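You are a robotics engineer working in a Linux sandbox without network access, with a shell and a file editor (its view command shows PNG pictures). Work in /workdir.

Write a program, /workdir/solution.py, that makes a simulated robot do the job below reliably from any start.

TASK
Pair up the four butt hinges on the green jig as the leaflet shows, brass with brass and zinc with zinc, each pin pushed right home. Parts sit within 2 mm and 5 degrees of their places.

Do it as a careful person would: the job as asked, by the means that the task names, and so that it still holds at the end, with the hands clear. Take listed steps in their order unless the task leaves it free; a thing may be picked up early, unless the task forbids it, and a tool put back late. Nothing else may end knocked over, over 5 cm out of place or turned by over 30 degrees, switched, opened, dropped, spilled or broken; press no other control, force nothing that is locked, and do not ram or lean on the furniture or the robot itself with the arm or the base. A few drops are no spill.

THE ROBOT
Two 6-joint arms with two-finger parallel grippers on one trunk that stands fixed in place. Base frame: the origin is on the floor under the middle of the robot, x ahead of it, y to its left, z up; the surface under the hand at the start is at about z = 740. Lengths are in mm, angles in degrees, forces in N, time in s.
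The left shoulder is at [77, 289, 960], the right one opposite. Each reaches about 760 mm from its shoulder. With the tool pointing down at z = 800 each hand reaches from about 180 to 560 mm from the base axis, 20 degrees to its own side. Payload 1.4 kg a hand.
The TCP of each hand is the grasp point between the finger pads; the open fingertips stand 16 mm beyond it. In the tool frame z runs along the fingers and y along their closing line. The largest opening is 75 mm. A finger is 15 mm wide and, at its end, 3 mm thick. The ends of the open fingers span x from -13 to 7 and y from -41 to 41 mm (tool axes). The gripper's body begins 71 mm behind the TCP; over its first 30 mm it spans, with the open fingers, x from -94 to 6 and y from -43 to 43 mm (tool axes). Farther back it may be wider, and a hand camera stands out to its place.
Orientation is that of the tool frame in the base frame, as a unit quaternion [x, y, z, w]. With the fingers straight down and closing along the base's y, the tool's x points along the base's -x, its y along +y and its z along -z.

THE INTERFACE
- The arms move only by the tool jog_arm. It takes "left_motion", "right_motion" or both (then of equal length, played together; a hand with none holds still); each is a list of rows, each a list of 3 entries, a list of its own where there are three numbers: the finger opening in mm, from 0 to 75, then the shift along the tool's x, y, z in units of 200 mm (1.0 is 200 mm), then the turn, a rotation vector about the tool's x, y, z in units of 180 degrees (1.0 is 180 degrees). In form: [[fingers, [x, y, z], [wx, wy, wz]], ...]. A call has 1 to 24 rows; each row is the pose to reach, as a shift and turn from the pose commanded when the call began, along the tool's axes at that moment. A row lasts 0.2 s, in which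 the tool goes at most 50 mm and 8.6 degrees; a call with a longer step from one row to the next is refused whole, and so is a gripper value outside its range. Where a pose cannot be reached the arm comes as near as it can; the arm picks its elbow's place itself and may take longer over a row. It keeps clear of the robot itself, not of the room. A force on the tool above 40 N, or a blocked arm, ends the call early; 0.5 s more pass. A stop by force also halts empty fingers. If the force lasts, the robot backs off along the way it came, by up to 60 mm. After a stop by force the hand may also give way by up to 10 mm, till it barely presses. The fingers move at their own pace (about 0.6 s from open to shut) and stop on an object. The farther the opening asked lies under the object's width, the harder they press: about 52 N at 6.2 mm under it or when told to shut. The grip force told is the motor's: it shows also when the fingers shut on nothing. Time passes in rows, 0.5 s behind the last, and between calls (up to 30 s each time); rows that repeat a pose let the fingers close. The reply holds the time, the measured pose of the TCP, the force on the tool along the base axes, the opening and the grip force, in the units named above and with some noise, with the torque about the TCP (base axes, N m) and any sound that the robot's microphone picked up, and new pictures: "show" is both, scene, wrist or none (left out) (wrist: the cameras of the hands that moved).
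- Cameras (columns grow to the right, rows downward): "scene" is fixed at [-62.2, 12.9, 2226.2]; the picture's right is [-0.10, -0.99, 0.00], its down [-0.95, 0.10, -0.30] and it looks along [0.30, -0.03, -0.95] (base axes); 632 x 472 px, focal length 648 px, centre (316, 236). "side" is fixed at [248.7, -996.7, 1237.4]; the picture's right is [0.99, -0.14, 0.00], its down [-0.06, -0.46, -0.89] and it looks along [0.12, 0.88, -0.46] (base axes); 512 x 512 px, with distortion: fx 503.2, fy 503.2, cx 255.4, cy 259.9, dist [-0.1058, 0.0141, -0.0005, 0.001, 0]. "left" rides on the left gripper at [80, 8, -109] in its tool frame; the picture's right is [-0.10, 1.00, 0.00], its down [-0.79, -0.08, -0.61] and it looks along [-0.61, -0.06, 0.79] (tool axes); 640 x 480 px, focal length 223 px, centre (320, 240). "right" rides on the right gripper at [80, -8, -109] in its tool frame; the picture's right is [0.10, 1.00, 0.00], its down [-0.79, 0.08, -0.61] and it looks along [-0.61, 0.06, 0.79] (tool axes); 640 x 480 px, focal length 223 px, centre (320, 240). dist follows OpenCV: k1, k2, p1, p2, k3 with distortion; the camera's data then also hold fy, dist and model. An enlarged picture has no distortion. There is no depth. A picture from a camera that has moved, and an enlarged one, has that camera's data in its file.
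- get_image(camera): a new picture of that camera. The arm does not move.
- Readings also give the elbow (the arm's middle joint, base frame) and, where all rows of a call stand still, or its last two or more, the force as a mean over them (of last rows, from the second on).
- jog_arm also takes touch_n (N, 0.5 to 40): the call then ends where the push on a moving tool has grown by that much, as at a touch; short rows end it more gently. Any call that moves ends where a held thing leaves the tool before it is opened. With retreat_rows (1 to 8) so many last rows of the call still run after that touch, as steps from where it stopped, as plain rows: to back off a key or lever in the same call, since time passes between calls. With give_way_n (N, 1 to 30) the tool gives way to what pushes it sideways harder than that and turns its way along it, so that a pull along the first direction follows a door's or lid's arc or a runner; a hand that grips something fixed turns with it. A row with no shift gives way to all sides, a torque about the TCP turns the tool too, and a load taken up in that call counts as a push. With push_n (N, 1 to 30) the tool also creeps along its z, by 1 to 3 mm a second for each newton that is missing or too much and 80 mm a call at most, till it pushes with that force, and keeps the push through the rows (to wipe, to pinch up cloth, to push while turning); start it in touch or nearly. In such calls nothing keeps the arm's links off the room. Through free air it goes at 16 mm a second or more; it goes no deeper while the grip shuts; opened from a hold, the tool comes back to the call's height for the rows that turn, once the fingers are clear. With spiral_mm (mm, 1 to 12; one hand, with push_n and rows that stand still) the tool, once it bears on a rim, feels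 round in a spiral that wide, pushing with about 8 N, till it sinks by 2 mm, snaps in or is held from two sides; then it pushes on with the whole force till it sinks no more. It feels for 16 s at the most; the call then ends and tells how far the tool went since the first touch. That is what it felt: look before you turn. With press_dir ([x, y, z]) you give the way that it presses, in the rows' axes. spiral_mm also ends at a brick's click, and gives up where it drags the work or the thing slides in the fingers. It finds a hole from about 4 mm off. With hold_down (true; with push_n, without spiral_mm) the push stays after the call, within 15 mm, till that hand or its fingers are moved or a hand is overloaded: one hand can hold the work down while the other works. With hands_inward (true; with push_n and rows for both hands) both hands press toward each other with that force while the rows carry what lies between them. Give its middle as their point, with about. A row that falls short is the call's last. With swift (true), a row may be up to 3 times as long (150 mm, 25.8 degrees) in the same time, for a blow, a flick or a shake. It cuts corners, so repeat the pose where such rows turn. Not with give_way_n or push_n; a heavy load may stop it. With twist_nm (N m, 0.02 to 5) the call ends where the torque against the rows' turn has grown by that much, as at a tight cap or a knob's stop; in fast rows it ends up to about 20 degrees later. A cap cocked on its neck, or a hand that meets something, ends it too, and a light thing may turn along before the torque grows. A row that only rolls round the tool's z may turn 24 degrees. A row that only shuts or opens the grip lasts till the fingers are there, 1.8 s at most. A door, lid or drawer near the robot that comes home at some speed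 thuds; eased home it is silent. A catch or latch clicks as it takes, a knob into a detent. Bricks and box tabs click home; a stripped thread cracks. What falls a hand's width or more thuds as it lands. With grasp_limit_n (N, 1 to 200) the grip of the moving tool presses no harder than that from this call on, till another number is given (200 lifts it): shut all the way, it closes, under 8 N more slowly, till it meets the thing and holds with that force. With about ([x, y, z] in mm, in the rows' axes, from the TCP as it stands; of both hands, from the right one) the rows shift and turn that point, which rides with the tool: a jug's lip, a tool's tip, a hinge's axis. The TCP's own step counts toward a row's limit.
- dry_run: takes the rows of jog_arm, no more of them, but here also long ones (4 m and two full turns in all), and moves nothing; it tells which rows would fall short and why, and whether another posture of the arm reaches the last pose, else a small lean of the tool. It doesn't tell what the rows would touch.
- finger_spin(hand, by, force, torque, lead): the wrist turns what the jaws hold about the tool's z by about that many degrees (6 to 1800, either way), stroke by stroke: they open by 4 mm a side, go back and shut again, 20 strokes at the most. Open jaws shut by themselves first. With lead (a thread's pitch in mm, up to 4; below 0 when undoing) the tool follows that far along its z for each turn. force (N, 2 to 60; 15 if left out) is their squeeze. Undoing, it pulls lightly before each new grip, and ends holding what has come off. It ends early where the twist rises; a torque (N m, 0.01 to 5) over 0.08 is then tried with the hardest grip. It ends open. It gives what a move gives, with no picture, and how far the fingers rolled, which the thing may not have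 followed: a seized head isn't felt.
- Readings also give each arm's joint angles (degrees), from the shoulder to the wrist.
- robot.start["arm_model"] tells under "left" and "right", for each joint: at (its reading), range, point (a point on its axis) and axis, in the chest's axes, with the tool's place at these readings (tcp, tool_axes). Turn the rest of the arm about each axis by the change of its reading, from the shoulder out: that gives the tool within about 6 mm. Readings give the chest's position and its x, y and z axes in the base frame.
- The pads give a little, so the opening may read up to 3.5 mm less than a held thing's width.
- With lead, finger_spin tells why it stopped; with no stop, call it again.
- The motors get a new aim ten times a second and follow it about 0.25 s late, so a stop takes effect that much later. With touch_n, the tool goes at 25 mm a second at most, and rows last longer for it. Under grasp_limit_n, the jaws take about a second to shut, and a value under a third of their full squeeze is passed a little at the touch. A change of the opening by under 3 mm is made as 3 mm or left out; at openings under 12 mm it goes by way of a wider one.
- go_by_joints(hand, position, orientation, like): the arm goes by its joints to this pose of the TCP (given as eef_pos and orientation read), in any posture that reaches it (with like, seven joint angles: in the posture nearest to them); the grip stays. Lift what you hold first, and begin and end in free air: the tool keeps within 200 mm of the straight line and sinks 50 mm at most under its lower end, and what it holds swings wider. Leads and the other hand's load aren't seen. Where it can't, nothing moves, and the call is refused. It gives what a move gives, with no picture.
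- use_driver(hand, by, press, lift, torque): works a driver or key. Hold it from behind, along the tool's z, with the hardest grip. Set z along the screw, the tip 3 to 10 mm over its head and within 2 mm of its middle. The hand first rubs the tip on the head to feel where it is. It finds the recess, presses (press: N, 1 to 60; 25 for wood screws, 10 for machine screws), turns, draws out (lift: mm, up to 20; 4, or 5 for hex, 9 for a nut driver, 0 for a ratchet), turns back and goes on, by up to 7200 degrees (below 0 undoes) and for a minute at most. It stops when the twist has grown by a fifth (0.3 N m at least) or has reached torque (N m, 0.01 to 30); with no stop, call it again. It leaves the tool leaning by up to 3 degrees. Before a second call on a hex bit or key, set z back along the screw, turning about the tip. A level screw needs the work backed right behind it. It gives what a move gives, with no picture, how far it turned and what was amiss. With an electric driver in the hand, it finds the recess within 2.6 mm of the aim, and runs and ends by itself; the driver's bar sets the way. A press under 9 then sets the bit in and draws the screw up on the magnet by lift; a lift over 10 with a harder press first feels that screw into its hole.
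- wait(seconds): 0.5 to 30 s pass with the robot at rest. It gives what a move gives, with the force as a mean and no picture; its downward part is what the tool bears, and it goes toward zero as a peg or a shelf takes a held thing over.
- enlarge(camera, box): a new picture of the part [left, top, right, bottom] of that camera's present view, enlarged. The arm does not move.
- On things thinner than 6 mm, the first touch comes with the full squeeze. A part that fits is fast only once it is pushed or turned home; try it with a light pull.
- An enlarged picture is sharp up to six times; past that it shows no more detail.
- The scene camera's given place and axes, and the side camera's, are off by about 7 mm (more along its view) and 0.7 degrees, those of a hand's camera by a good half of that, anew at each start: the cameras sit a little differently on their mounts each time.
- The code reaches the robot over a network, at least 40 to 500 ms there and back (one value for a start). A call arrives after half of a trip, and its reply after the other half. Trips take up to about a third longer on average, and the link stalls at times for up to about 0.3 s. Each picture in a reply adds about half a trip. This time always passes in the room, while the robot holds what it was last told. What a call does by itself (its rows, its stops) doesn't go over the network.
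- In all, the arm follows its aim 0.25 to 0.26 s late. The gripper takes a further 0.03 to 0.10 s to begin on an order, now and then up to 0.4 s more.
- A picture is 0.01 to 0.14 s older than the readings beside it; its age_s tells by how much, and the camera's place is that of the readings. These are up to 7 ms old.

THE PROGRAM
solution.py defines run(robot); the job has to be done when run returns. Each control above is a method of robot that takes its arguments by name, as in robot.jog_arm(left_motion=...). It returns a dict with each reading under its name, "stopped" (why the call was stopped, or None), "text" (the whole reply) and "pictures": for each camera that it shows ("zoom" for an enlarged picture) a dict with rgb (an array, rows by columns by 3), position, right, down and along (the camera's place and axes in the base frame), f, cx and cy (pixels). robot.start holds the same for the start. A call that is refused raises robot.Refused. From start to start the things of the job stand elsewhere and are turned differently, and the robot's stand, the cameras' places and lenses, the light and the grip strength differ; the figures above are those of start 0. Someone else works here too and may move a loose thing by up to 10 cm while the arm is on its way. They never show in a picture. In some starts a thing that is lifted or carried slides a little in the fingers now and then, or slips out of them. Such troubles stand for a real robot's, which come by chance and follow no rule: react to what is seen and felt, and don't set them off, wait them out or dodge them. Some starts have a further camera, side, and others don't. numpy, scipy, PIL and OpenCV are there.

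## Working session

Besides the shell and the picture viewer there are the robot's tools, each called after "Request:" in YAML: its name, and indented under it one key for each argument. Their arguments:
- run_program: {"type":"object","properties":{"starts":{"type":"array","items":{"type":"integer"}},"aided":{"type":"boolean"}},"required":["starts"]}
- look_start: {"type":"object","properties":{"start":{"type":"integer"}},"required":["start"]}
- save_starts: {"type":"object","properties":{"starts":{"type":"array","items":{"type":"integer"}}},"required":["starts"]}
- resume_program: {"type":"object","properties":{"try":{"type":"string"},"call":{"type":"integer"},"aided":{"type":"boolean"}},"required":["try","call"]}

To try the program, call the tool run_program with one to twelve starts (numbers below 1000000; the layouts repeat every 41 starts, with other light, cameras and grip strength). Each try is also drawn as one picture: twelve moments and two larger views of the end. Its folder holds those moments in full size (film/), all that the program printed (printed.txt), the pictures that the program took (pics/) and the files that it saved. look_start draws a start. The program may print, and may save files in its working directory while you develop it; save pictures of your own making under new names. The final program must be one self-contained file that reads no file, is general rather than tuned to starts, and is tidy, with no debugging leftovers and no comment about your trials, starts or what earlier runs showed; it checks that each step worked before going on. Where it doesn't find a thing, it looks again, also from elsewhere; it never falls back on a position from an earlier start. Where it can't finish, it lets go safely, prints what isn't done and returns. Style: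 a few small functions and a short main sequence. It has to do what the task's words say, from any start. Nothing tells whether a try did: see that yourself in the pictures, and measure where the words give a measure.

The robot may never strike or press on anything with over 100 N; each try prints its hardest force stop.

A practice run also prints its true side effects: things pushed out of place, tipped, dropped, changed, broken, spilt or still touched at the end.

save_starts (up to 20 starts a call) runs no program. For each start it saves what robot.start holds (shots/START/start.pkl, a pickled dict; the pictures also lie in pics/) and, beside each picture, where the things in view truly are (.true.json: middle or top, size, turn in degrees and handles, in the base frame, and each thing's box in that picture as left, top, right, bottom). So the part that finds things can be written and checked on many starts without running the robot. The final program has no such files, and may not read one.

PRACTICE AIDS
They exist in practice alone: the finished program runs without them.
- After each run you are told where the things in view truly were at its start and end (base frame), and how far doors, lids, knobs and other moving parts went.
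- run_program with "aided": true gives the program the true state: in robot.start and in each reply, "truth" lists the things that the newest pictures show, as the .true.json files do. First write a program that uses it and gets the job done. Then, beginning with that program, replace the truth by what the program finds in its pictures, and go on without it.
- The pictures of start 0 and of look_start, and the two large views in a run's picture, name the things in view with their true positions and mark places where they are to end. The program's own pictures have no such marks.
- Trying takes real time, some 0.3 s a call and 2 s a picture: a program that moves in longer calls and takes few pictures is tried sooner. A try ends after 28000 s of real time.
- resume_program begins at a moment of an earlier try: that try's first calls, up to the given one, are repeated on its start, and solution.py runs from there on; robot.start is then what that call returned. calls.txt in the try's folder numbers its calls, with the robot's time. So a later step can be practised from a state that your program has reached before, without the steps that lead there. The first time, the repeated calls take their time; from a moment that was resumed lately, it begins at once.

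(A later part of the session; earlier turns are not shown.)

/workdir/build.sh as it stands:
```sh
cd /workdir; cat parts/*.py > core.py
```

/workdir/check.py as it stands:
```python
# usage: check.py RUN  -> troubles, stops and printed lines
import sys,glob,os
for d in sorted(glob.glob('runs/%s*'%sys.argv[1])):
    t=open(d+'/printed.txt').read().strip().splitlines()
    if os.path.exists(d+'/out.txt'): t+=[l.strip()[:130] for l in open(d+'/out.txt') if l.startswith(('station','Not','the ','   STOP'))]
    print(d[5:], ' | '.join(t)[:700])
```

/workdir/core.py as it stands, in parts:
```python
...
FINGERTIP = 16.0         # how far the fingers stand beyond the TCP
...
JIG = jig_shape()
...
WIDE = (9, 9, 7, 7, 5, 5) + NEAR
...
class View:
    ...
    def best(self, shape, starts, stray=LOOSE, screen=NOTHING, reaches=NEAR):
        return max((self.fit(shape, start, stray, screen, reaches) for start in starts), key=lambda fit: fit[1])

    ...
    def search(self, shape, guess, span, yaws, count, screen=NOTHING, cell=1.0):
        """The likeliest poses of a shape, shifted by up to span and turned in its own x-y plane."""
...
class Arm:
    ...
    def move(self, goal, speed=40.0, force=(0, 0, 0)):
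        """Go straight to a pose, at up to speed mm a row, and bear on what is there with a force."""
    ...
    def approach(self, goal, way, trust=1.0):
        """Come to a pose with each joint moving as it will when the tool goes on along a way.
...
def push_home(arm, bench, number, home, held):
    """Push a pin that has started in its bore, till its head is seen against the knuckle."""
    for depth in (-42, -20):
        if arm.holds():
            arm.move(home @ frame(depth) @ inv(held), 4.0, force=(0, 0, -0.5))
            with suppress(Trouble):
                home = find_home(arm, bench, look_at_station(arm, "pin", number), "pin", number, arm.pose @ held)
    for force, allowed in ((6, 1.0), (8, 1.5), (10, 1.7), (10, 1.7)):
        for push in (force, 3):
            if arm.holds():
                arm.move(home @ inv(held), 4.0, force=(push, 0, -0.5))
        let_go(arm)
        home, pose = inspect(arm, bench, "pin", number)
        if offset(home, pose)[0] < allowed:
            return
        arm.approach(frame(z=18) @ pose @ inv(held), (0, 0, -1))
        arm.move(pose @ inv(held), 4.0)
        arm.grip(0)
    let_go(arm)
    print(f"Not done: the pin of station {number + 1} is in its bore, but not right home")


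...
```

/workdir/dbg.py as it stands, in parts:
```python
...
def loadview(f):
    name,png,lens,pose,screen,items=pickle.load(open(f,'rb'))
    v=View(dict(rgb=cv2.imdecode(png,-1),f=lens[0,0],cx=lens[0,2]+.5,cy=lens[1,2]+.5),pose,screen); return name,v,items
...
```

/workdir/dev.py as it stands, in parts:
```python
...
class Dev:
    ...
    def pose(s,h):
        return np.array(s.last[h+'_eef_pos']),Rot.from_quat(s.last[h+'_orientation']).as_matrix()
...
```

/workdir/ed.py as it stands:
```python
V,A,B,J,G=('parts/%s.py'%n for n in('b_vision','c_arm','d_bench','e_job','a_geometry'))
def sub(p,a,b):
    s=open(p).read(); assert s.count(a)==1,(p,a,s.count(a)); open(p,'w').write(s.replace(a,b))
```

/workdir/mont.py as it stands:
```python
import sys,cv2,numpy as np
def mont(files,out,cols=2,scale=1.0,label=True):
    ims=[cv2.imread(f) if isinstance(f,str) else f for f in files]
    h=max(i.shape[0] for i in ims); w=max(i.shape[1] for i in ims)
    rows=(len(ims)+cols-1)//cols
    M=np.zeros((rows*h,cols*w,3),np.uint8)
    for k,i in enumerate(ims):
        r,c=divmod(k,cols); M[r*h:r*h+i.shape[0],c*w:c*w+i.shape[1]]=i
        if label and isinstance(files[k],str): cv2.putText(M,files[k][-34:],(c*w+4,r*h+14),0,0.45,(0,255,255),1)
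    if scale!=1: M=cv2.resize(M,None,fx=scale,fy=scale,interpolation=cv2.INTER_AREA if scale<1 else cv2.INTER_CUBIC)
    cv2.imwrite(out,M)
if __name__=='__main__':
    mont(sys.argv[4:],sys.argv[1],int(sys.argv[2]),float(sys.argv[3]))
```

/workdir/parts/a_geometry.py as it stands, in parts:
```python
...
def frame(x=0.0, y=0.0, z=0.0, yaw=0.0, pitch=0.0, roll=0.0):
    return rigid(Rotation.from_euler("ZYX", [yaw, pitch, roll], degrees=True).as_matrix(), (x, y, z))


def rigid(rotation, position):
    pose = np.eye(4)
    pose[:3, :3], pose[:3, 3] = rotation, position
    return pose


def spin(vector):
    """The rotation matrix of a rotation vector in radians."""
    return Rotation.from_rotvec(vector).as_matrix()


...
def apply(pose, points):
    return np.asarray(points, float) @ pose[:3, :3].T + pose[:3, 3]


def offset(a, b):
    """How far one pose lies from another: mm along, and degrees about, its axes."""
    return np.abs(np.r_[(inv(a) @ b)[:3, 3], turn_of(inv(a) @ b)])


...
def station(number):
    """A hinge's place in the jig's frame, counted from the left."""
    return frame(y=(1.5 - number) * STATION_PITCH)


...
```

Request:
run_program:
  starts: [20,61,16,24,28,27]
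  aided: false

```text
start 20: the program ran to its end; ended at 981 s after 424 calls; force stops 0; side effects: none; picture: runs/033_start20/film.png
truly, at the start (base frame, mm): brass two-knuckle leaf middle [470.0, 411.0, 747.0], turned -30.0 degrees; brass one-knuckle leaf middle [349.0, 194.0, 747.0], turned -172.0 degrees; brass hinge pin middle [588.0, 478.0, 766.0], turned -104.0 degrees; brass two-knuckle leaf middle [506.0, 572.0, 747.0], turned 43.0 degrees; brass one-knuckle leaf middle [369.0, 522.0, 747.0], turned -31.0 degrees; brass hinge pin middle [575.0, 429.0, 766.0], turned -104.0 degrees; zinc two-knuckle leaf middle [412.0, -96.0, 747.0], turned 2.0 degrees; zinc one-knuckle leaf middle [312.0, -24.0, 747.0], turned 82.0 degrees; zinc hinge pin middle [609.0, -233.0, 766.0], turned -74.0 degrees; zinc two-knuckle leaf middle [431.0, -223.0, 747.0], turned 99.0 degrees; zinc one-knuckle leaf middle [291.0, -266.0, 747.0], turned -65.0 degrees; zinc hinge pin middle [623.0, -281.0, 766.0], turned -74.0 degrees; zinc pin rest middle [622.0, -256.0, 753.0], turned -74.0 degrees
truly, at the end (base frame, mm): brass two-knuckle leaf middle [485.0, 279.0, 777.0], turned -90.0 degrees; brass one-knuckle leaf middle [485.0, 240.0, 777.0], turned -90.0 degrees; brass hinge pin middle [477.0, 153.0, 777.0], turned -90.0 degrees; brass two-knuckle leaf middle [485.0, 173.0, 777.0], turned -89.0 degrees; brass one-knuckle leaf middle [485.0, 134.0, 777.0], turned -90.0 degrees; brass hinge pin middle [477.0, 259.0, 777.0], turned -89.0 degrees; zinc two-knuckle leaf middle [485.0, 67.0, 777.0], turned -89.0 degrees; zinc one-knuckle leaf middle [485.0, 28.0, 777.0], turned -90.0 degrees; zinc hinge pin middle [477.0, 47.0, 777.0], turned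 -89.0 degrees; zinc two-knuckle leaf middle [485.0, -39.0, 777.0], turned -90.0 degrees; zinc one-knuckle leaf middle [485.0, -78.0, 777.0], turned -90.0 degrees; zinc hinge pin middle [477.0, -59.0, 777.0], turned -90.0 degrees

start 61: the program ran to its end; ended at 1111 s after 487 calls; force stops 0; side effects: none; picture: runs/033_start61/film.png
truly, at the start (base frame, mm): brass two-knuckle leaf middle [470.0, 411.0, 747.0], turned -30.0 degrees; brass one-knuckle leaf middle [349.0, 194.0, 747.0], turned -172.0 degrees; brass hinge pin middle [588.0, 478.0, 766.0], turned -104.0 degrees; brass two-knuckle leaf middle [506.0, 572.0, 747.0], turned 43.0 degrees; brass one-knuckle leaf middle [369.0, 522.0, 747.0], turned -31.0 degrees; brass hinge pin middle [575.0, 429.0, 766.0], turned -104.0 degrees; zinc two-knuckle leaf middle [412.0, -96.0, 747.0], turned 2.0 degrees; zinc one-knuckle leaf middle [312.0, -24.0, 747.0], turned 82.0 degrees; zinc hinge pin middle [609.0, -233.0, 766.0], turned -74.0 degrees; zinc two-knuckle leaf middle [431.0, -223.0, 747.0], turned 99.0 degrees; zinc one-knuckle leaf middle [291.0, -266.0, 747.0], turned -65.0 degrees; zinc hinge pin middle [623.0, -281.0, 766.0], turned -74.0 degrees; brass pin rest middle [587.0, 452.0, 753.0], turned -104.0 degrees
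truly, at the end (base frame, mm): brass two-knuckle leaf middle [485.0, 279.0, 777.0], turned -90.0 degrees; brass one-knuckle leaf middle [485.0, 240.0, 777.0], turned -90.0 degrees; brass hinge pin middle [477.0, 153.0, 777.0], turned -90.0 degrees; brass two-knuckle leaf middle [485.0, 173.0, 777.0], turned -89.0 degrees; brass one-knuckle leaf middle [485.0, 134.0, 777.0], turned -90.0 degrees; brass hinge pin middle [477.0, 259.0, 777.0], turned -90.0 degrees; zinc two-knuckle leaf middle [485.0, 67.0, 777.0], turned -89.0 degrees; zinc one-knuckle leaf middle [485.0, 28.0, 777.0], turned -90.0 degrees; zinc hinge pin middle [477.0, 47.0, 777.0], turned -89.0 degrees; zinc two-knuckle leaf middle [485.0, -39.0, 777.0], turned -89.0 degrees; zinc one-knuckle leaf middle [485.0, -78.0, 777.0], turned -90.0 degrees; zinc hinge pin middle [477.0, -59.0, 777.0], turned -90.0 degrees

start 16: the program ran to its end; ended at 842 s after 405 calls; force stops 0; side effects: none; picture: runs/033_start16/film.png
truly, at the start (base frame, mm): brass two-knuckle leaf middle [520.0, 274.0, 747.0], turned -148.0 degrees; brass one-knuckle leaf middle [314.0, 54.0, 747.0], turned -53.0 degrees; brass hinge pin middle [596.0, 168.0, 766.0], turned -64.0 degrees; brass two-knuckle leaf middle [332.0, 420.0, 747.0], turned -121.0 degrees; brass one-knuckle leaf middle [342.0, 242.0, 747.0], turned -95.0 degrees; brass hinge pin middle [618.0, 123.0, 766.0], turned -64.0 degrees; zinc two-knuckle leaf middle [477.0, -332.0, 747.0], turned 59.0 degrees; zinc one-knuckle leaf middle [328.0, -254.0, 747.0], turned -105.0 degrees; zinc hinge pin middle [618.0, -356.0, 766.0], turned -85.0 degrees; zinc two-knuckle leaf middle [485.0, -473.0, 747.0], turned -112.0 degrees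; zinc one-knuckle leaf middle [316.0, -365.0, 747.0], turned -125.0 degrees; zinc hinge pin middle [622.0, -405.0, 766.0], turned -85.0 degrees; zinc pin rest middle [625.0, -380.0, 753.0], turned -85.0 degrees
truly, at the end (base frame, mm): brass two-knuckle leaf middle [485.0, 128.0, 777.0], turned -89.0 degrees; brass one-knuckle leaf middle [485.0, 90.0, 777.0], turned -90.0 degrees; brass hinge pin middle [477.0, 3.0, 777.0], turned -89.0 degrees; brass two-knuckle leaf middle [485.0, 22.0, 777.0], turned -89.0 degrees; brass one-knuckle leaf middle [485.0, -16.0, 777.0], turned -90.0 degrees; brass hinge pin middle [477.0, 109.0, 777.0], turned -89.0 degrees; zinc two-knuckle leaf middle [485.0, -83.0, 777.0], turned -90.0 degrees; zinc one-knuckle leaf middle [485.0, -122.0, 777.0], turned -90.0 degrees; zinc hinge pin middle [477.0, -103.0, 777.0], turned -90.0 degrees; zinc two-knuckle leaf middle [485.0, -190.0, 777.0], turned -90.0 degrees; zinc one-knuckle leaf middle [485.0, -228.0, 777.0], turned -90.0 degrees; zinc hinge pin middle [474.0, -209.0, 777.0], turned -90.0 degrees

start 24: the program ran to its end; ended at 896 s after 407 calls; force stops 0; side effects: none; picture: runs/033_start24/film.png
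truly, at the start (base frame, mm): brass two-knuckle leaf middle [452.0, 294.0, 747.0], turned -89.0 degrees; brass one-knuckle leaf middle [342.0, 173.0, 747.0], turned -141.0 degrees; brass hinge pin middle [563.0, 308.0, 766.0], turned -101.0 degrees; brass two-knuckle leaf middle [481.0, 416.0, 747.0], turned -140.0 degrees; brass one-knuckle leaf middle [314.0, 403.0, 747.0], turned -26.0 degrees; brass hinge pin middle [554.0, 259.0, 766.0], turned -101.0 degrees; zinc two-knuckle leaf middle [449.0, -333.0, 747.0], turned 30.0 degrees; zinc one-knuckle leaf middle [342.0, -155.0, 747.0], turned -125.0 degrees; zinc hinge pin middle [567.0, -303.0, 766.0], turned -77.0 degrees; zinc two-knuckle leaf middle [419.0, -514.0, 747.0], turned 143.0 degrees; zinc one-knuckle leaf middle [347.0, -396.0, 747.0], turned 83.0 degrees; zinc hinge pin middle [578.0, -352.0, 766.0], turned -77.0 degrees; brass pin rest middle [564.0, 282.0, 753.0], turned -101.0 degrees; zinc pin rest middle [578.0, -326.0, 753.0], turned -77.0 degrees
truly, at the end (base frame, mm): brass two-knuckle leaf middle [485.0, 179.0, 777.0], turned -89.0 degrees; brass one-knuckle leaf middle [485.0, 140.0, 777.0], turned -90.0 degrees; brass hinge pin middle [477.0, 53.0, 777.0], turned -89.0 degrees; brass two-knuckle leaf middle [485.0, 73.0, 777.0], turned -89.0 degrees; brass one-knuckle leaf middle [485.0, 34.0, 777.0], turned -90.0 degrees; brass hinge pin middle [477.0, 159.0, 777.0], turned -89.0 degrees; zinc two-knuckle leaf middle [485.0, -33.0, 777.0], turned -90.0 degrees; zinc one-knuckle leaf middle [485.0, -72.0, 777.0], turned -90.0 degrees; zinc hinge pin middle [477.0, -53.0, 777.0], turned -90.0 degrees; zinc two-knuckle leaf middle [485.0, -139.0, 777.0], turned -89.0 degrees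; zinc one-knuckle leaf middle [485.0, -178.0, 777.0], turned -90.0 degrees; zinc hinge pin middle [477.0, -159.0, 777.0], turned -90.0 degrees

start 28: the program ran to its end; ended at 1042 s after 448 calls; force stops 0; side effects: none; picture: runs/033_start28/film.png
truly, at the start (base frame, mm): brass two-knuckle leaf middle [420.0, 383.0, 747.0], turned -129.0 degrees; brass one-knuckle leaf middle [321.0, 257.0, 747.0], turned 135.0 degrees; brass hinge pin middle [689.0, 440.0, 766.0], turned -112.0 degrees; brass two-knuckle leaf middle [542.0, 495.0, 747.0], turned -68.0 degrees; brass one-knuckle leaf middle [375.0, 500.0, 747.0], turned 171.0 degrees; brass hinge pin middle [671.0, 394.0, 766.0], turned -112.0 degrees; zinc two-knuckle leaf middle [439.0, -201.0, 747.0], turned -60.0 degrees; zinc one-knuckle leaf middle [302.0, -18.0, 747.0], turned -34.0 degrees; zinc hinge pin middle [604.0, -237.0, 766.0], turned -83.0 degrees; zinc two-knuckle leaf middle [461.0, -355.0, 747.0], turned -76.0 degrees; zinc one-knuckle leaf middle [303.0, -142.0, 747.0], turned 177.0 degrees; zinc hinge pin middle [610.0, -286.0, 766.0], turned -83.0 degrees
truly, at the end (base frame, mm): brass two-knuckle leaf middle [485.0, 279.0, 777.0], turned -90.0 degrees; brass one-knuckle leaf middle [485.0, 240.0, 777.0], turned -90.0 degrees; brass hinge pin middle [477.0, 153.0, 777.0], turned -89.0 degrees; brass two-knuckle leaf middle [485.0, 173.0, 777.0], turned -89.0 degrees; brass one-knuckle leaf middle [485.0, 134.0, 777.0], turned -90.0 degrees; brass hinge pin middle [477.0, 259.0, 777.0], turned -90.0 degrees; zinc two-knuckle leaf middle [485.0, 67.0, 777.0], turned -89.0 degrees; zinc one-knuckle leaf middle [485.0, 28.0, 777.0], turned -90.0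 degrees; zinc hinge pin middle [477.0, 47.0, 777.0], turned -89.0 degrees; zinc two-knuckle leaf middle [485.0, -39.0, 777.0], turned -89.0 degrees; zinc one-knuckle leaf middle [485.0, -78.0, 777.0], turned -90.0 degrees; zinc hinge pin middle [477.0, -59.0, 777.0], turned -89.0 degrees

start 27: the program ran to its end; ended at 898 s after 428 calls; force stops 0; side effects: none; picture: runs/033_start27/film.png
truly, at the start (base frame, mm): brass two-knuckle leaf middle [353.0, 215.0, 747.0], turned -179.0 degrees; brass one-knuckle leaf middle [394.0, 331.0, 747.0], turned 2.0 degrees; brass hinge pin middle [559.0, 406.0, 766.0], turned -81.0 degrees; brass two-knuckle leaf middle [427.0, 492.0, 747.0], turned -10.0 degrees; brass one-knuckle leaf middle [306.0, 460.0, 747.0], turned 111.0 degrees; brass hinge pin middle [567.0, 357.0, 766.0], turned -81.0 degrees; zinc two-knuckle leaf middle [437.0, -236.0, 747.0], turned 19.0 degrees; zinc one-knuckle leaf middle [352.0, -109.0, 747.0], turned 134.0 degrees; zinc hinge pin middle [591.0, -277.0, 766.0], turned -95.0 degrees; zinc two-knuckle leaf middle [468.0, -360.0, 747.0], turned 113.0 degrees; zinc one-knuckle leaf middle [363.0, -344.0, 747.0], turned 81.0 degrees; zinc hinge pin middle [586.0, -327.0, 766.0], turned -95.0 degrees; zinc pin rest middle [594.0, -303.0, 753.0], turned -95.0 degrees; brass pin rest middle [569.0, 382.0, 753.0], turned -81.0 degrees; butt hinge leaflet middle [715.0, 65.0, 873.0], turned -105.0 degrees
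truly, at the end (base frame, mm): brass two-knuckle leaf middle [485.0, 228.0, 777.0], turned -90.0 degrees; brass one-knuckle leaf middle [485.0, 190.0, 777.0], turned -90.0 degrees; brass hinge pin middle [477.0, 103.0, 777.0], turned -90.0 degrees; brass two-knuckle leaf middle [485.0, 122.0, 777.0], turned -90.0 degrees; brass one-knuckle leaf middle [485.0, 84.0, 777.0], turned -90.0 degrees; brass hinge pin middle [477.0, 209.0, 777.0], turned -90.0 degrees; zinc two-knuckle leaf middle [485.0, 16.0, 777.0], turned -89.0 degrees; zinc one-knuckle leaf middle [485.0, -22.0, 777.0], turned -90.0 degrees; zinc hinge pin middle [477.0, -3.0, 777.0], turned -89.0 degrees; zinc two-knuckle leaf middle [485.0, -90.0, 777.0], turned -90.0 degrees; zinc one-knuckle leaf middle [485.0, -128.0, 777.0], turned -90.0 degrees; zinc hinge pin middle [477.0, -109.0, 777.0], turned -90.0 degrees
```

```bash
cd /workdir; python3 check.py 033; tail -n 42 runs/033_start16/out.txt | cut -c1-170; grep -h "fingers" runs/033_start16/out.txt | cut -c1-150; cat v.sh part.sh
```

```text
033_start16 STOP stopped in row 5 (left hand): the held thing left the tool; the commanded pose is now the measured one | station 2, brass two-knuckle leaf: it is not in the fingers | Not done: the pin of station 4 is in its bore, but not right home
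033_start20 
033_start24 the right hand does not see the jig | the right hand does not see the jig
033_start27 STOP stopped in row 6 (left hand): the held thing left the tool; the commanded pose is now the measured one | station 2, brass one-knuckle leaf: stopped in row 6 (left hand): the held thing left the tool; the commanded pose is now the measu
033_start28 station 2, brass two-knuckle leaf: it is not where it was
033_start61 
 639 c324 gripped  12.50 (-1.0 1.0 -0.0|y0.0 p0.1 r0.1)
 641 c326 held #182 (-0.4 -0.1 -0.7|y-0.5 p-0.4 r0.0) 0.85
 651 c330 held #183 (-0.1 0.0 0.2|y0.2 p-0.2 r-0.0) 0.73
 651 c330 home #184 (-91.0 -0.4 1.9|y0.2 p-0.3 r-0.3) 0.59 (489.0 -48.4 769.3|y-0.4 p-0.3 r0.2)
 657 c332 held #185 (0.1 0.1 -0.2|y0.1 p0.2 r-0.0) 0.67
 657 c332 home #186 (-79.7 -0.3 0.4|y0.3 p0.2 r0.1) 0.56 (487.6 -49.0 769.9|y-0.7 p-0.3 r0.1)
 663 c334 held #187 (0.2 0.0 -0.2|y0.1 p-0.0 r0.0) 0.68
 663 c334 home #188 (-80.9 0.4 2.4|y0.0 p-0.2 r-0.2) 0.58 (488.0 -49.0 770.1|y-0.6 p-0.3 r0.2)
 669 c336 held #189 (-0.9 -0.1 0.7|y0.0 p0.6 r0.0) 0.64
 669 c336 home #190 (-62.9 -0.1 2.9|y-0.2 p0.7 r0.0) 0.57 (487.6 -49.0 770.0|y-0.5 p-0.2 r0.3)
 673 c338 home #191 (-42.1 -0.0 1.3|y0.3 p0.1 r0.1) 0.60 (487.6 -49.0 769.8|y-0.6 p-0.2 r0.2)
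 677 c340 home #192 (-21.0 -0.2 1.4|y0.2 p0.4 r0.2) 0.60 (487.6 -48.6 770.3|y-0.6 p-0.3 r0.1)
 688 c345 home #193 (0.7 -2.2 -1.2|y-0.1 p0.1 r0.0) 0.63 (486.9 -46.4 771.5|y-0.5 p-0.4 r0.1)
 688 c345 inspect #194 (-0.5 -0.1 0.0|y0.0 p-0.0 r-0.0) 0.64
 698 c347 =====  pin 3
 698 c348 survey #195 [rest (624.2 -385.0 740.0|y5.5 p-0.0 r0.0) 0.49]
 698 c348 parts #196
 698 c349 parts #197 [(591.1 -413.5 766.0|y5.0 p-0.0 r0.0) 0.73 zinc]
 698 c349 plan  [0.17 (-12.9 0.0 11.6|y180.0 p20.0 r180.0) None]
 710 c351 locate #198 (592.7 -409.1 768.6|y4.9 p-0.7 r0.0) 0.83 1
 713 c353 locate #199 (593.0 -407.7 767.9|y5.1 p-0.0 r0.0) 0.84 1
 715 c354 down  (-5.3 -0.9 -1.0|y0.1 p-0.8 r0.3)
 717 c355 gripped  12.50 (-5.5 -0.5 -0.5|y0.1 p-0.8 r0.4)
 719 c357 held #200 (-4.8 -0.0 -2.3|y0.7 p0.7 r-0.0) 0.84
 728 c361 held #201 (-0.2 -0.0 0.2|y-0.2 p-0.0 r-0.0) 0.75
 728 c361 home #202 (-90.4 1.9 0.6|y0.2 p0.1 r-0.2) 0.58 (488.8 -50.4 769.9|y-0.8 p-0.0 r0.1)
 735 c363 held #203 (-0.1 -0.0 0.0|y-0.0 p0.0 r0.0) 0.77
 735 c363 home #204 (-81.7 0.4 1.9|y0.1 p-0.2 r-0.3) 0.59 (488.9 -50.4 770.4|y-0.8 p-0.1 r0.1)
 742 c365 held #205 (-0.5 -0.0 0.3|y-0.1 p0.3 r0.0) 0.71
 742 c365 home #206 (-62.1 0.2 1.5|y-0.2 p0.4 r0.0) 0.57 (488.0 -50.7 770.0|y-0.8 p0.1 r0.0)
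 746 c367 home #207 (-42.1 0.1 0.6|y-0.1 p-0.1 r0.3) 0.59 (488.3 -50.6 770.5|y-0.9 p-0.0 r-0.0)
 751 c369 home #208 (-20.8 0.1 0.7|y-0.1 p0.2 r0.4) 0.58 (488.3 -50.2 770.9|y-0.8 p-0.2 r-0.1)
 762 c374 home #209 (-0.9 -0.5 -0.5|y-0.1 p-0.0 r-0.2) 0.61 (488.9 -49.5 772.0|y-0.7 p-0.1 r0.2)
 762 c374 inspect #210 (-3.2 -0.4 -0.0|y0.3 p-0.0 r-0.0) 0.62
 782 c382 home #211 (0.1 -0.3 -0.0|y0.1 p-0.0 r-0.1) 0.61 (489.0 -49.3 772.2|y-0.8 p-0.1 r0.3)
 782 c382 inspect #212 (-3.1 -0.4 0.0|y0.3 p-0.0 r-0.0) 0.68
 802 c390 home #213 (0.6 -1.8 -0.0|y-0.4 p0.0 r0.2) 0.61 (487.3 -47.2 771.7|y-0.4 p-0.2 r0.1)
 802 c390 inspect #214 (-3.2 -0.3 0.0|y0.3 p0.1 r0.0) 0.62
 823 c398 home #215 (-0.6 0.4 -0.2|y0.2 p-0.0 r-0.1) 0.62 (488.4 -47.8 772.3|y-0.6 p-0.1 r0.2)
 823 c398 inspect #216 (-3.1 -0.3 0.1|y0.2 p0.1 r0.0) 0.66
Not done: the pin of station 4 is in its bore, but not right home
real 879.9090800285339
  16 c7 fingers #1 (-0.8 -0.0 4.2|y-0.1 p-0.1 r0.2) 0.75
  34 c12 fingers #3 (-3.2 -0.4 9.0|y-0.1 p0.0 r-0.0) 0.83
station 2, brass two-knuckle leaf: it is not in the fingers
#!/bin/sh
# v.sh rundir cols scale n1 n2 ...
d=$1; c=$2; s=$3; shift 3; f=""; for n in "$@"; do f="$f $(printf 'v%03d.jpg' $n)"; done
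cd /workdir/runs/$d* && python3 /workdir/mont.py /workdir/m.png $c $s $f
# part.sh RUNDIR kind n
awk -v k="$2" -v n="$3" '$3=="====="{on=($4==k&&$5==n)} on' runs/$1/out.txt | cut -c1-${4:-150}
```

```bash
cd /workdir && sh v.sh 033_start16 3 0.8 199 200 206 208 210 216; python3 - <<'E'
import glob,re,numpy as np
np.set_printoptions(precision=1,suppress=True,linewidth=200)
D={'pin':[],'two':[],'one':[]}; H=[]; I=[]
for f in sorted(glob.glob('runs/0[23][0-9]_*/out.txt')):
    if f[5:8]<'029': continue
    kind=None; first=False; ins=[]
    for l in open(f):
        w=l.split()
        if len(w)>3 and w[2]=='=====':
            kind=w[3]; ins=[]
            if kind=='pin': I.append([f[5:-8],w[4],None,ins])
        m=re.search(r'\((\S+) (\S+) (\S+)\|',l)
        if len(w)>3 and w[2]=='gripped': D[kind].append([float(x) for x in m.groups()]); first=True
        if len(w)>3 and w[2]=='held' and first:
            first=False
            if kind=='pin': I[-1][2]=float(m.group(1))
        if len(w)>3 and w[2]=='inspect' and kind=='pin': ins.append(float(m.group(1)))
for k,v in D.items():
    v=np.array(v); print(k,len(v),v.mean(0),v.std(0),np.percentile(v[:,0],[0,2,10,50,90,98,100]))
h=np.array([i[2] for i in I if i[2] is not None]); print(np.percentile(h,[0,2,10,50,90,98,100]))
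for i in I:
    if len(i[3])>1 or (i[2] or 0)<-2.2: print(i)
E
```

```text
pin 126 [0.6 0.1 0.1] [2.2 1.1 1.4] [-7.4 -4.9 -1.8  0.7  3.6  5.2  6.4]
two 161 [ 0.1  0.3 -0.9] [1.  1.1 0.4] [-2.5 -1.6 -1.   0.1  1.3  2.7  3.3]
one 166 [ 0.1 -0.6 -1.1] [1.  1.1 0.4] [-2.1 -1.7 -1.1  0.1  1.4  2.6  4.8]
[-18.6  -3.6  -1.    0.9   3.    4.2   5.7]
['029_start60', '0', -4.0, [-0.6]]
['029_start95', '1', -3.2, [-2.6, -0.1]]
['029_start95', '3', -2.6, []]
['029_start95', '3', -2.3, []]
['030_start123', '1', -0.1, [-1.1, -0.3]]
['030_start125', '1', -18.6, []]
['030_start125', '1', 0.9, [-1.0, -0.4]]
['030_start125', '3', -2.4, [-0.4]]
['030_start129', '3', -2.3, [-0.4]]
['033_start16', '3', -4.8, [-3.2, -3.1, -3.2, -3.1]]
['033_start20', '2', -1.1, [-51.0, -0.6]]
['033_start28', '1', -0.6, [-1.0, -0.3]]
['033_start61', '3', -0.5, [-1.0, -0.9]]
```

View /workdir/m.png

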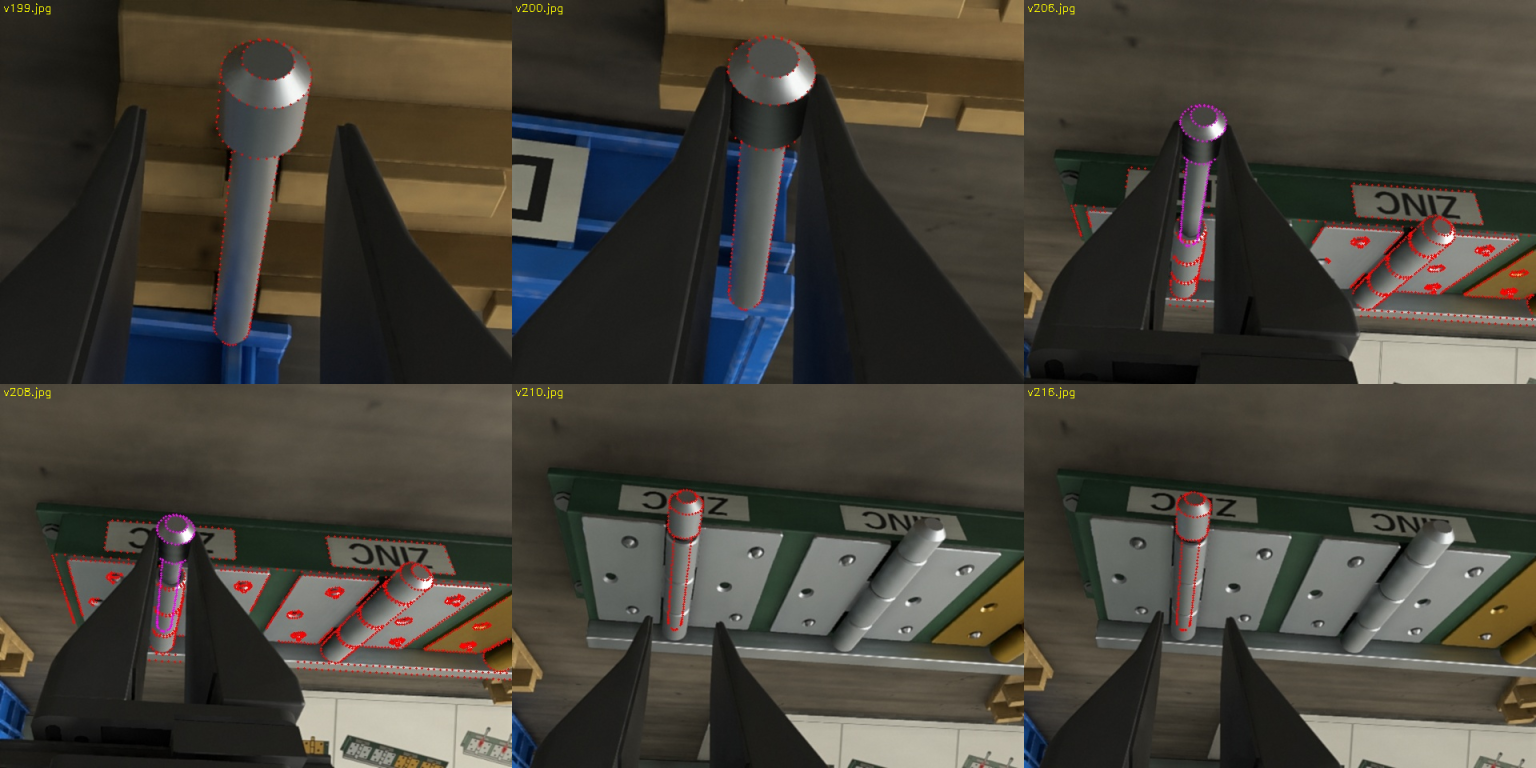

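```bash
cd /workdir && python3 - <<'E'
from ed import *
sub(J,'''        arm.approach(frame(z=18) @ pose @ inv(held), (0, 0, -1))
        arm.move(pose @ inv(held), 4.0)
''','''        held = held @ frame(apply(inv(held), (-7, 0, FINGERTIP))[0] + 4)      # fingers 4 mm short of the knuckle
        arm.approach(frame(z=18) @ pose @ inv(held), (0, 0, -1))
        arm.move(pose @ inv(held), 4.0)
''')
E
sh build.sh; head -24 runs/033_start24/out.txt | cut -c1-150; sh part.sh 033_start20 pin 2 | tail -22; sh v.sh 033_start24 3 0.8 2 3 4 8 11 12
```

```text
  19 c7 fingers #1 (2.3 -0.2 0.3|y-0.1 p0.1 r0.2) 0.81
  19 c8 jig #2 (478.6 3.3 757.9|y-1.7 p2.7 r1.4) 0.72
  37 c12 fingers #3 (2.0 1.1 -3.7|y-0.0 p0.1 r-0.1) 0.83
  37 c13 jig #4 (473.4 -7.0 758.1|y3.9 p2.1 r-0.5) 0.43
the right hand does not see the jig
  59 c20 fingers #5 (-0.0 -0.0 0.0|y0.0 p0.1 r0.1) 0.84
  59 c21 jig #6 (487.4 3.2 764.6|y0.4 p-0.1 r-0.1) 0.75
  76 c25 fingers #7 (-0.0 0.0 -0.0|y-0.0 p0.0 r-0.1) 0.86
  76 c26 jig #8 (441.6 45.2 775.6|y1.9 p7.4 r-2.9) 0.41
the right hand does not see the jig
  98 c33 fingers #9 (0.0 0.0 0.0|y0.0 p0.0 r0.0) 0.85
  98 c34 jig #10 (487.9 3.6 764.6|y0.5 p-0.0 r0.0) 0.75
 116 c38 fingers #11 (0.0 -0.0 0.0|y-0.0 p0.0 r-0.0) 0.84
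 116 c39 jig #12 (478.5 -9.2 751.8|y1.9 p4.1 r-2.6) 0.71
 128 c42 =====  two 0
 128 c43 survey #13 [one (357.1 181.6 740.0|y-50.8 p-0.0 r-0.0) 0.76] [one (295.1 407.5 740.0|y64.3 p0.0 r0.0) 0.75] [two (451.2 271.4 740.0|y0.9 p0.0
 128 c43 parts #14 [(451.2 271.4 740.0|y0.9 p0.0 r-0.0) 0.71 brass] [(464.0 400.5 740.0|y-49.4 p0.0 r-0.0) 0.67 brass]
 128 c43 plan  [0.00 (20.6 0.0 19.8|y180.0 p15.0 r180.0) None]
 141 c46 locate #15 (452.0 274.4 736.3|y0.9 p-0.1 r-0.1) 0.80 1
 144 c48 locate #16 (452.0 274.4 736.3|y1.0 p0.0 r-0.0) 0.82 1
 146 c49 down  (1.6 0.5 -1.6|y0.2 p0.5 r-0.0)
 148 c50 gripped  13.30 (1.1 0.9 -1.5|y0.1 p0.3 r-0.4)
 150 c52 held #17 (1.4 -0.0 -1.1|y-0.0 p-0.3 r-0.2) 0.83
 155 c55 held #18 (0.1 0.1 -0.1|y0.0 p-0.1 r0.1) 0.82
 771 c359 down  (-7.7 -0.6 -4.8|y-0.2 p-1.3 r0.3)
 772 c360 gripped  12.40 (-7.4 -0.5 -4.2|y-0.2 p-1.1 r0.1)
 775 c362 held #198 (-1.1 -0.2 -1.8|y0.4 p6.0 r0.0) 0.61
 784 c366 held #199 (-1.0 -0.1 0.7|y0.1 p0.1 r0.0) 0.54
 784 c366 home #200 (-89.7 -5.3 1.3|y0.8 p-0.6 r-0.8) 0.53 (485.8 104.3 772.1|y0.3 p0.2 r0.6)
 790 c368 held #201 (-5.9 -0.2 3.6|y-0.1 p1.1 r-0.0) 0.50
 790 c368 home #202 (-87.1 -0.5 6.7|y-0.3 p1.1 r-0.0) 0.53 (486.4 104.5 771.7|y0.4 p0.1 r0.5)
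 797 c370 held #203 (6.4 0.2 -3.7|y-0.1 p-1.0 r0.0) 0.58
 797 c370 wide  0.52
 797 c370 home #204 (-74.7 -1.3 -3.1|y-0.1 p-1.0 r-0.3) 0.52 (486.5 104.1 771.8|y0.3 p0.0 r0.4)
 811 c372 held #205 (-1.2 0.0 0.6|y-0.1 p0.3 r-0.0) 0.59
 811 c372 wide  0.52
 811 c372 home #206 (-81.6 0.5 2.4|y-0.1 p0.1 r0.1) 0.52 (486.4 104.6 771.9|y0.2 p0.0 r0.5)
 825 c374 held #207 (-0.2 -0.0 0.1|y-0.1 p-0.1 r0.0) 0.50
 825 c374 home #208 (-62.8 0.8 2.0|y-0.4 p0.5 r0.1) 0.53 (486.7 104.0 771.4|y0.4 p-0.0 r0.5)
 830 c376 home #209 (-60.6 -0.5 1.4|y1.0 p3.0 r-0.3) 0.54 (487.6 103.3 771.2|y0.4 p-0.2 r0.4)
 834 c378 wide  0.51
 834 c378 home #210 (-46.8 -1.3 -3.5|y1.7 p5.4 r-0.5) 0.51 (488.3 102.6 771.6|y0.3 p-0.3 r0.4)
 852 c383 home #211 (3.1 -1.7 -1.6|y-0.3 p-0.2 r-0.1) 0.59 (484.8 104.5 773.3|y0.6 p-0.1 r0.5)
 852 c383 inspect #212 (-51.0 -0.0 0.0|y-0.2 p-0.1 r0.0) 0.76
 876 c392 home #213 (-0.5 0.4 -0.2|y-0.1 p-0.1 r-0.0) 0.60 (485.2 104.2 773.4|y0.7 p-0.0 r0.5)
 876 c392 inspect #214 (-0.6 -0.5 0.2|y0.1 p0.1 r0.0) 0.53
```

View /workdir/m.png

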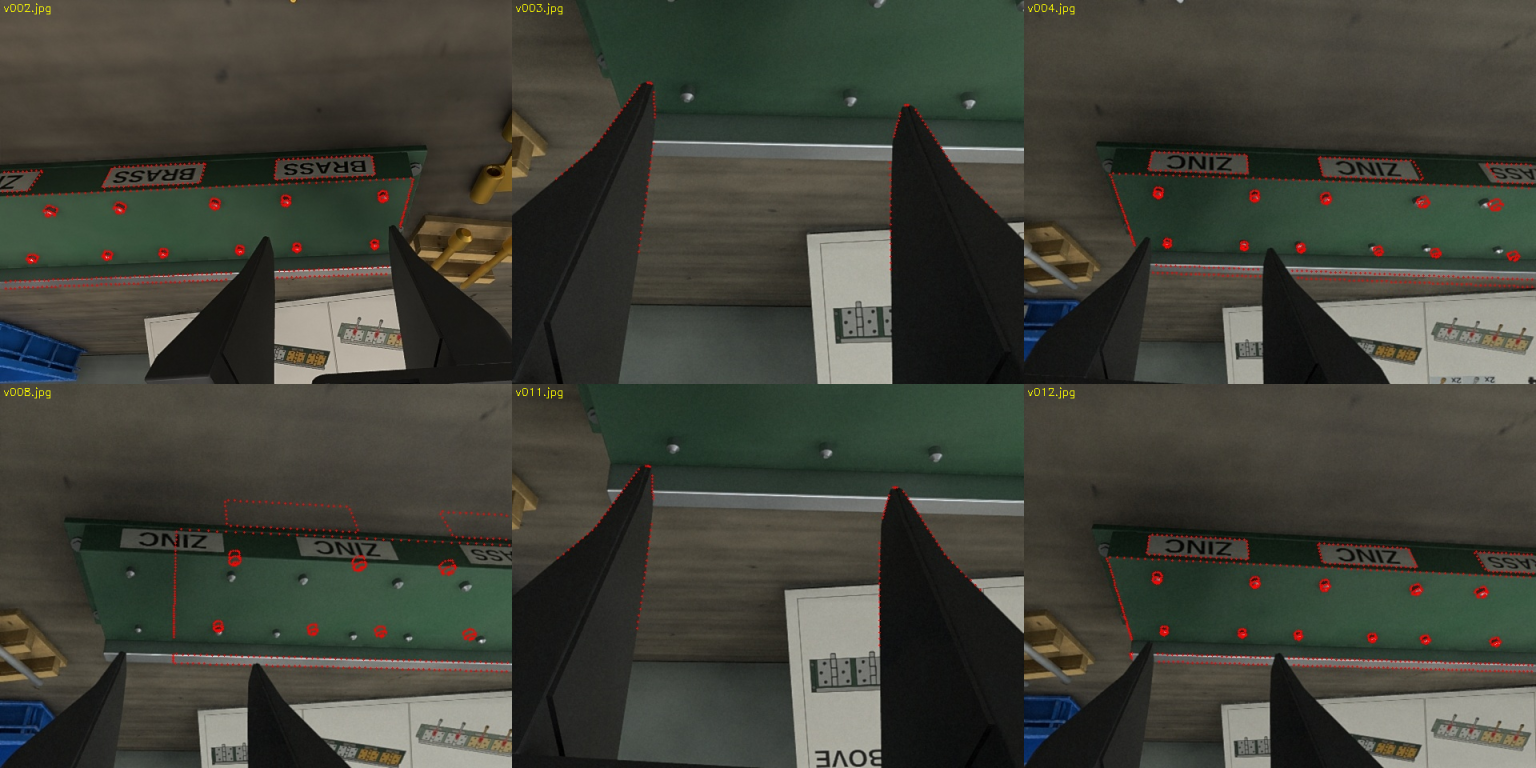

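```bash
cd /workdir && sh part.sh 033_start20 pin 2 | head -9; sh v.sh 033_start20 3 0.8 196 197 198 203 209 210; cat > z44.py <<'E'
# calibrate's jig fit: old starts vs more starts, on saved views (also with more camera error)
import glob,sys,time
from dbg import *
from multiprocessing import Pool
def go(view,jig,spot,mode):
    if mode==0: guesses=[jig@spot@frame(0,0,0,0,*lean)@inv(spot) for lean in product((0,-3,3),repeat=2)]
    else: guesses=[jig@spot@frame(0,0,rise,0,*lean)@inv(spot) for rise,*lean in product((0,-12,12),(0,-3,3),(0,-3,3))]
    starts=[s for g in guesses for s in view.search(JIG,g,45,range(-6,7,2),3 if mode<2 else 2,cell=1.5)]
    return view.best(JIG,starts,reaches=WIDE)
def one(f):
    name,v,items=loadview(f); seen=items[0][1]
    rng=np.random.default_rng(abs(hash(f))%1000)
    seen,sc=go(v,seen,station(0 if v.pose[1,3]>seen[1,3] else 3),0)
    if sc<.6: return None
    spot=station(0 if v.pose[1,3]>seen[1,3] else 3); out=[]
    for k in range(2):
        w=(v.pose@frame(0,60,-60))[:3,3]; E=rigid(spin(np.radians(rng.normal(0,2.8,3))),rng.normal(0,5,3))
        jig=frame(*w)@E@frame(*-w)@seen
        row=[]
        for mode in (0,1,2):
            t=time.time(); p,s=go(v,jig,spot,mode); row+=[offset(p@spot,seen@spot).max()<1.5,s,time.time()-t]
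        out.append(row)
    return out
if __name__=='__main__':
    fs=[]
    for f in sorted(glob.glob('runs/03[03]_*/out.txt')):
        fs+=[f[:-7]+'v%03d.pkl'%int(l.split()[3][1:]) for l in list(open(f))[:6] if l.split()[2]=='jig'][:2]
    with Pool(2) as P_: R=np.array(sum([r for r in P_.map(one,fs[::2][:9]+fs[1::2][9:]) if r],[]))
    np.set_printoptions(precision=2); print(len(R),R.mean(0))
    for m in (0,3,6): print('wrong scores',np.sort(R[R[:,m]==0,m+1]))
E
OMP_NUM_THREADS=1 OPENBLAS_NUM_THREADS=1 timeout 570 python3 z44.py
```

```text
 753 c352 =====  pin 2
 753 c353 survey #193 [rest (628.0 -257.3 740.0|y16.6 p-0.0 r-0.0) 0.54]
 753 c353 parts #194
 753 c354 parts #195 [(600.9 -291.5 766.0|y16.4 p-0.0 r-0.0) 0.73 zinc] [(586.5 -243.2 766.0|y16.5 p-0.0 r-0.0) 0.69 zinc]
 753 c354 plan  [0.06 (-12.6 0.0 11.5|y180.0 p15.0 r180.0) None]
 765 c356 locate #196 (580.0 -239.7 764.9|y16.7 p0.1 r-0.0) 0.79 1
 769 c358 locate #197 (580.4 -239.5 765.0|y16.5 p0.1 r-0.0) 0.78 1
 771 c359 down  (-7.7 -0.6 -4.8|y-0.2 p-1.3 r0.3)
 772 c360 gripped  12.40 (-7.4 -0.5 -4.2|y-0.2 p-1.1 r0.1)
34 [ 0.97  0.69  3.8   1.    0.7  11.42  1.    0.7   8.32]
wrong scores [0.39]
wrong scores []
wrong scores []
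```

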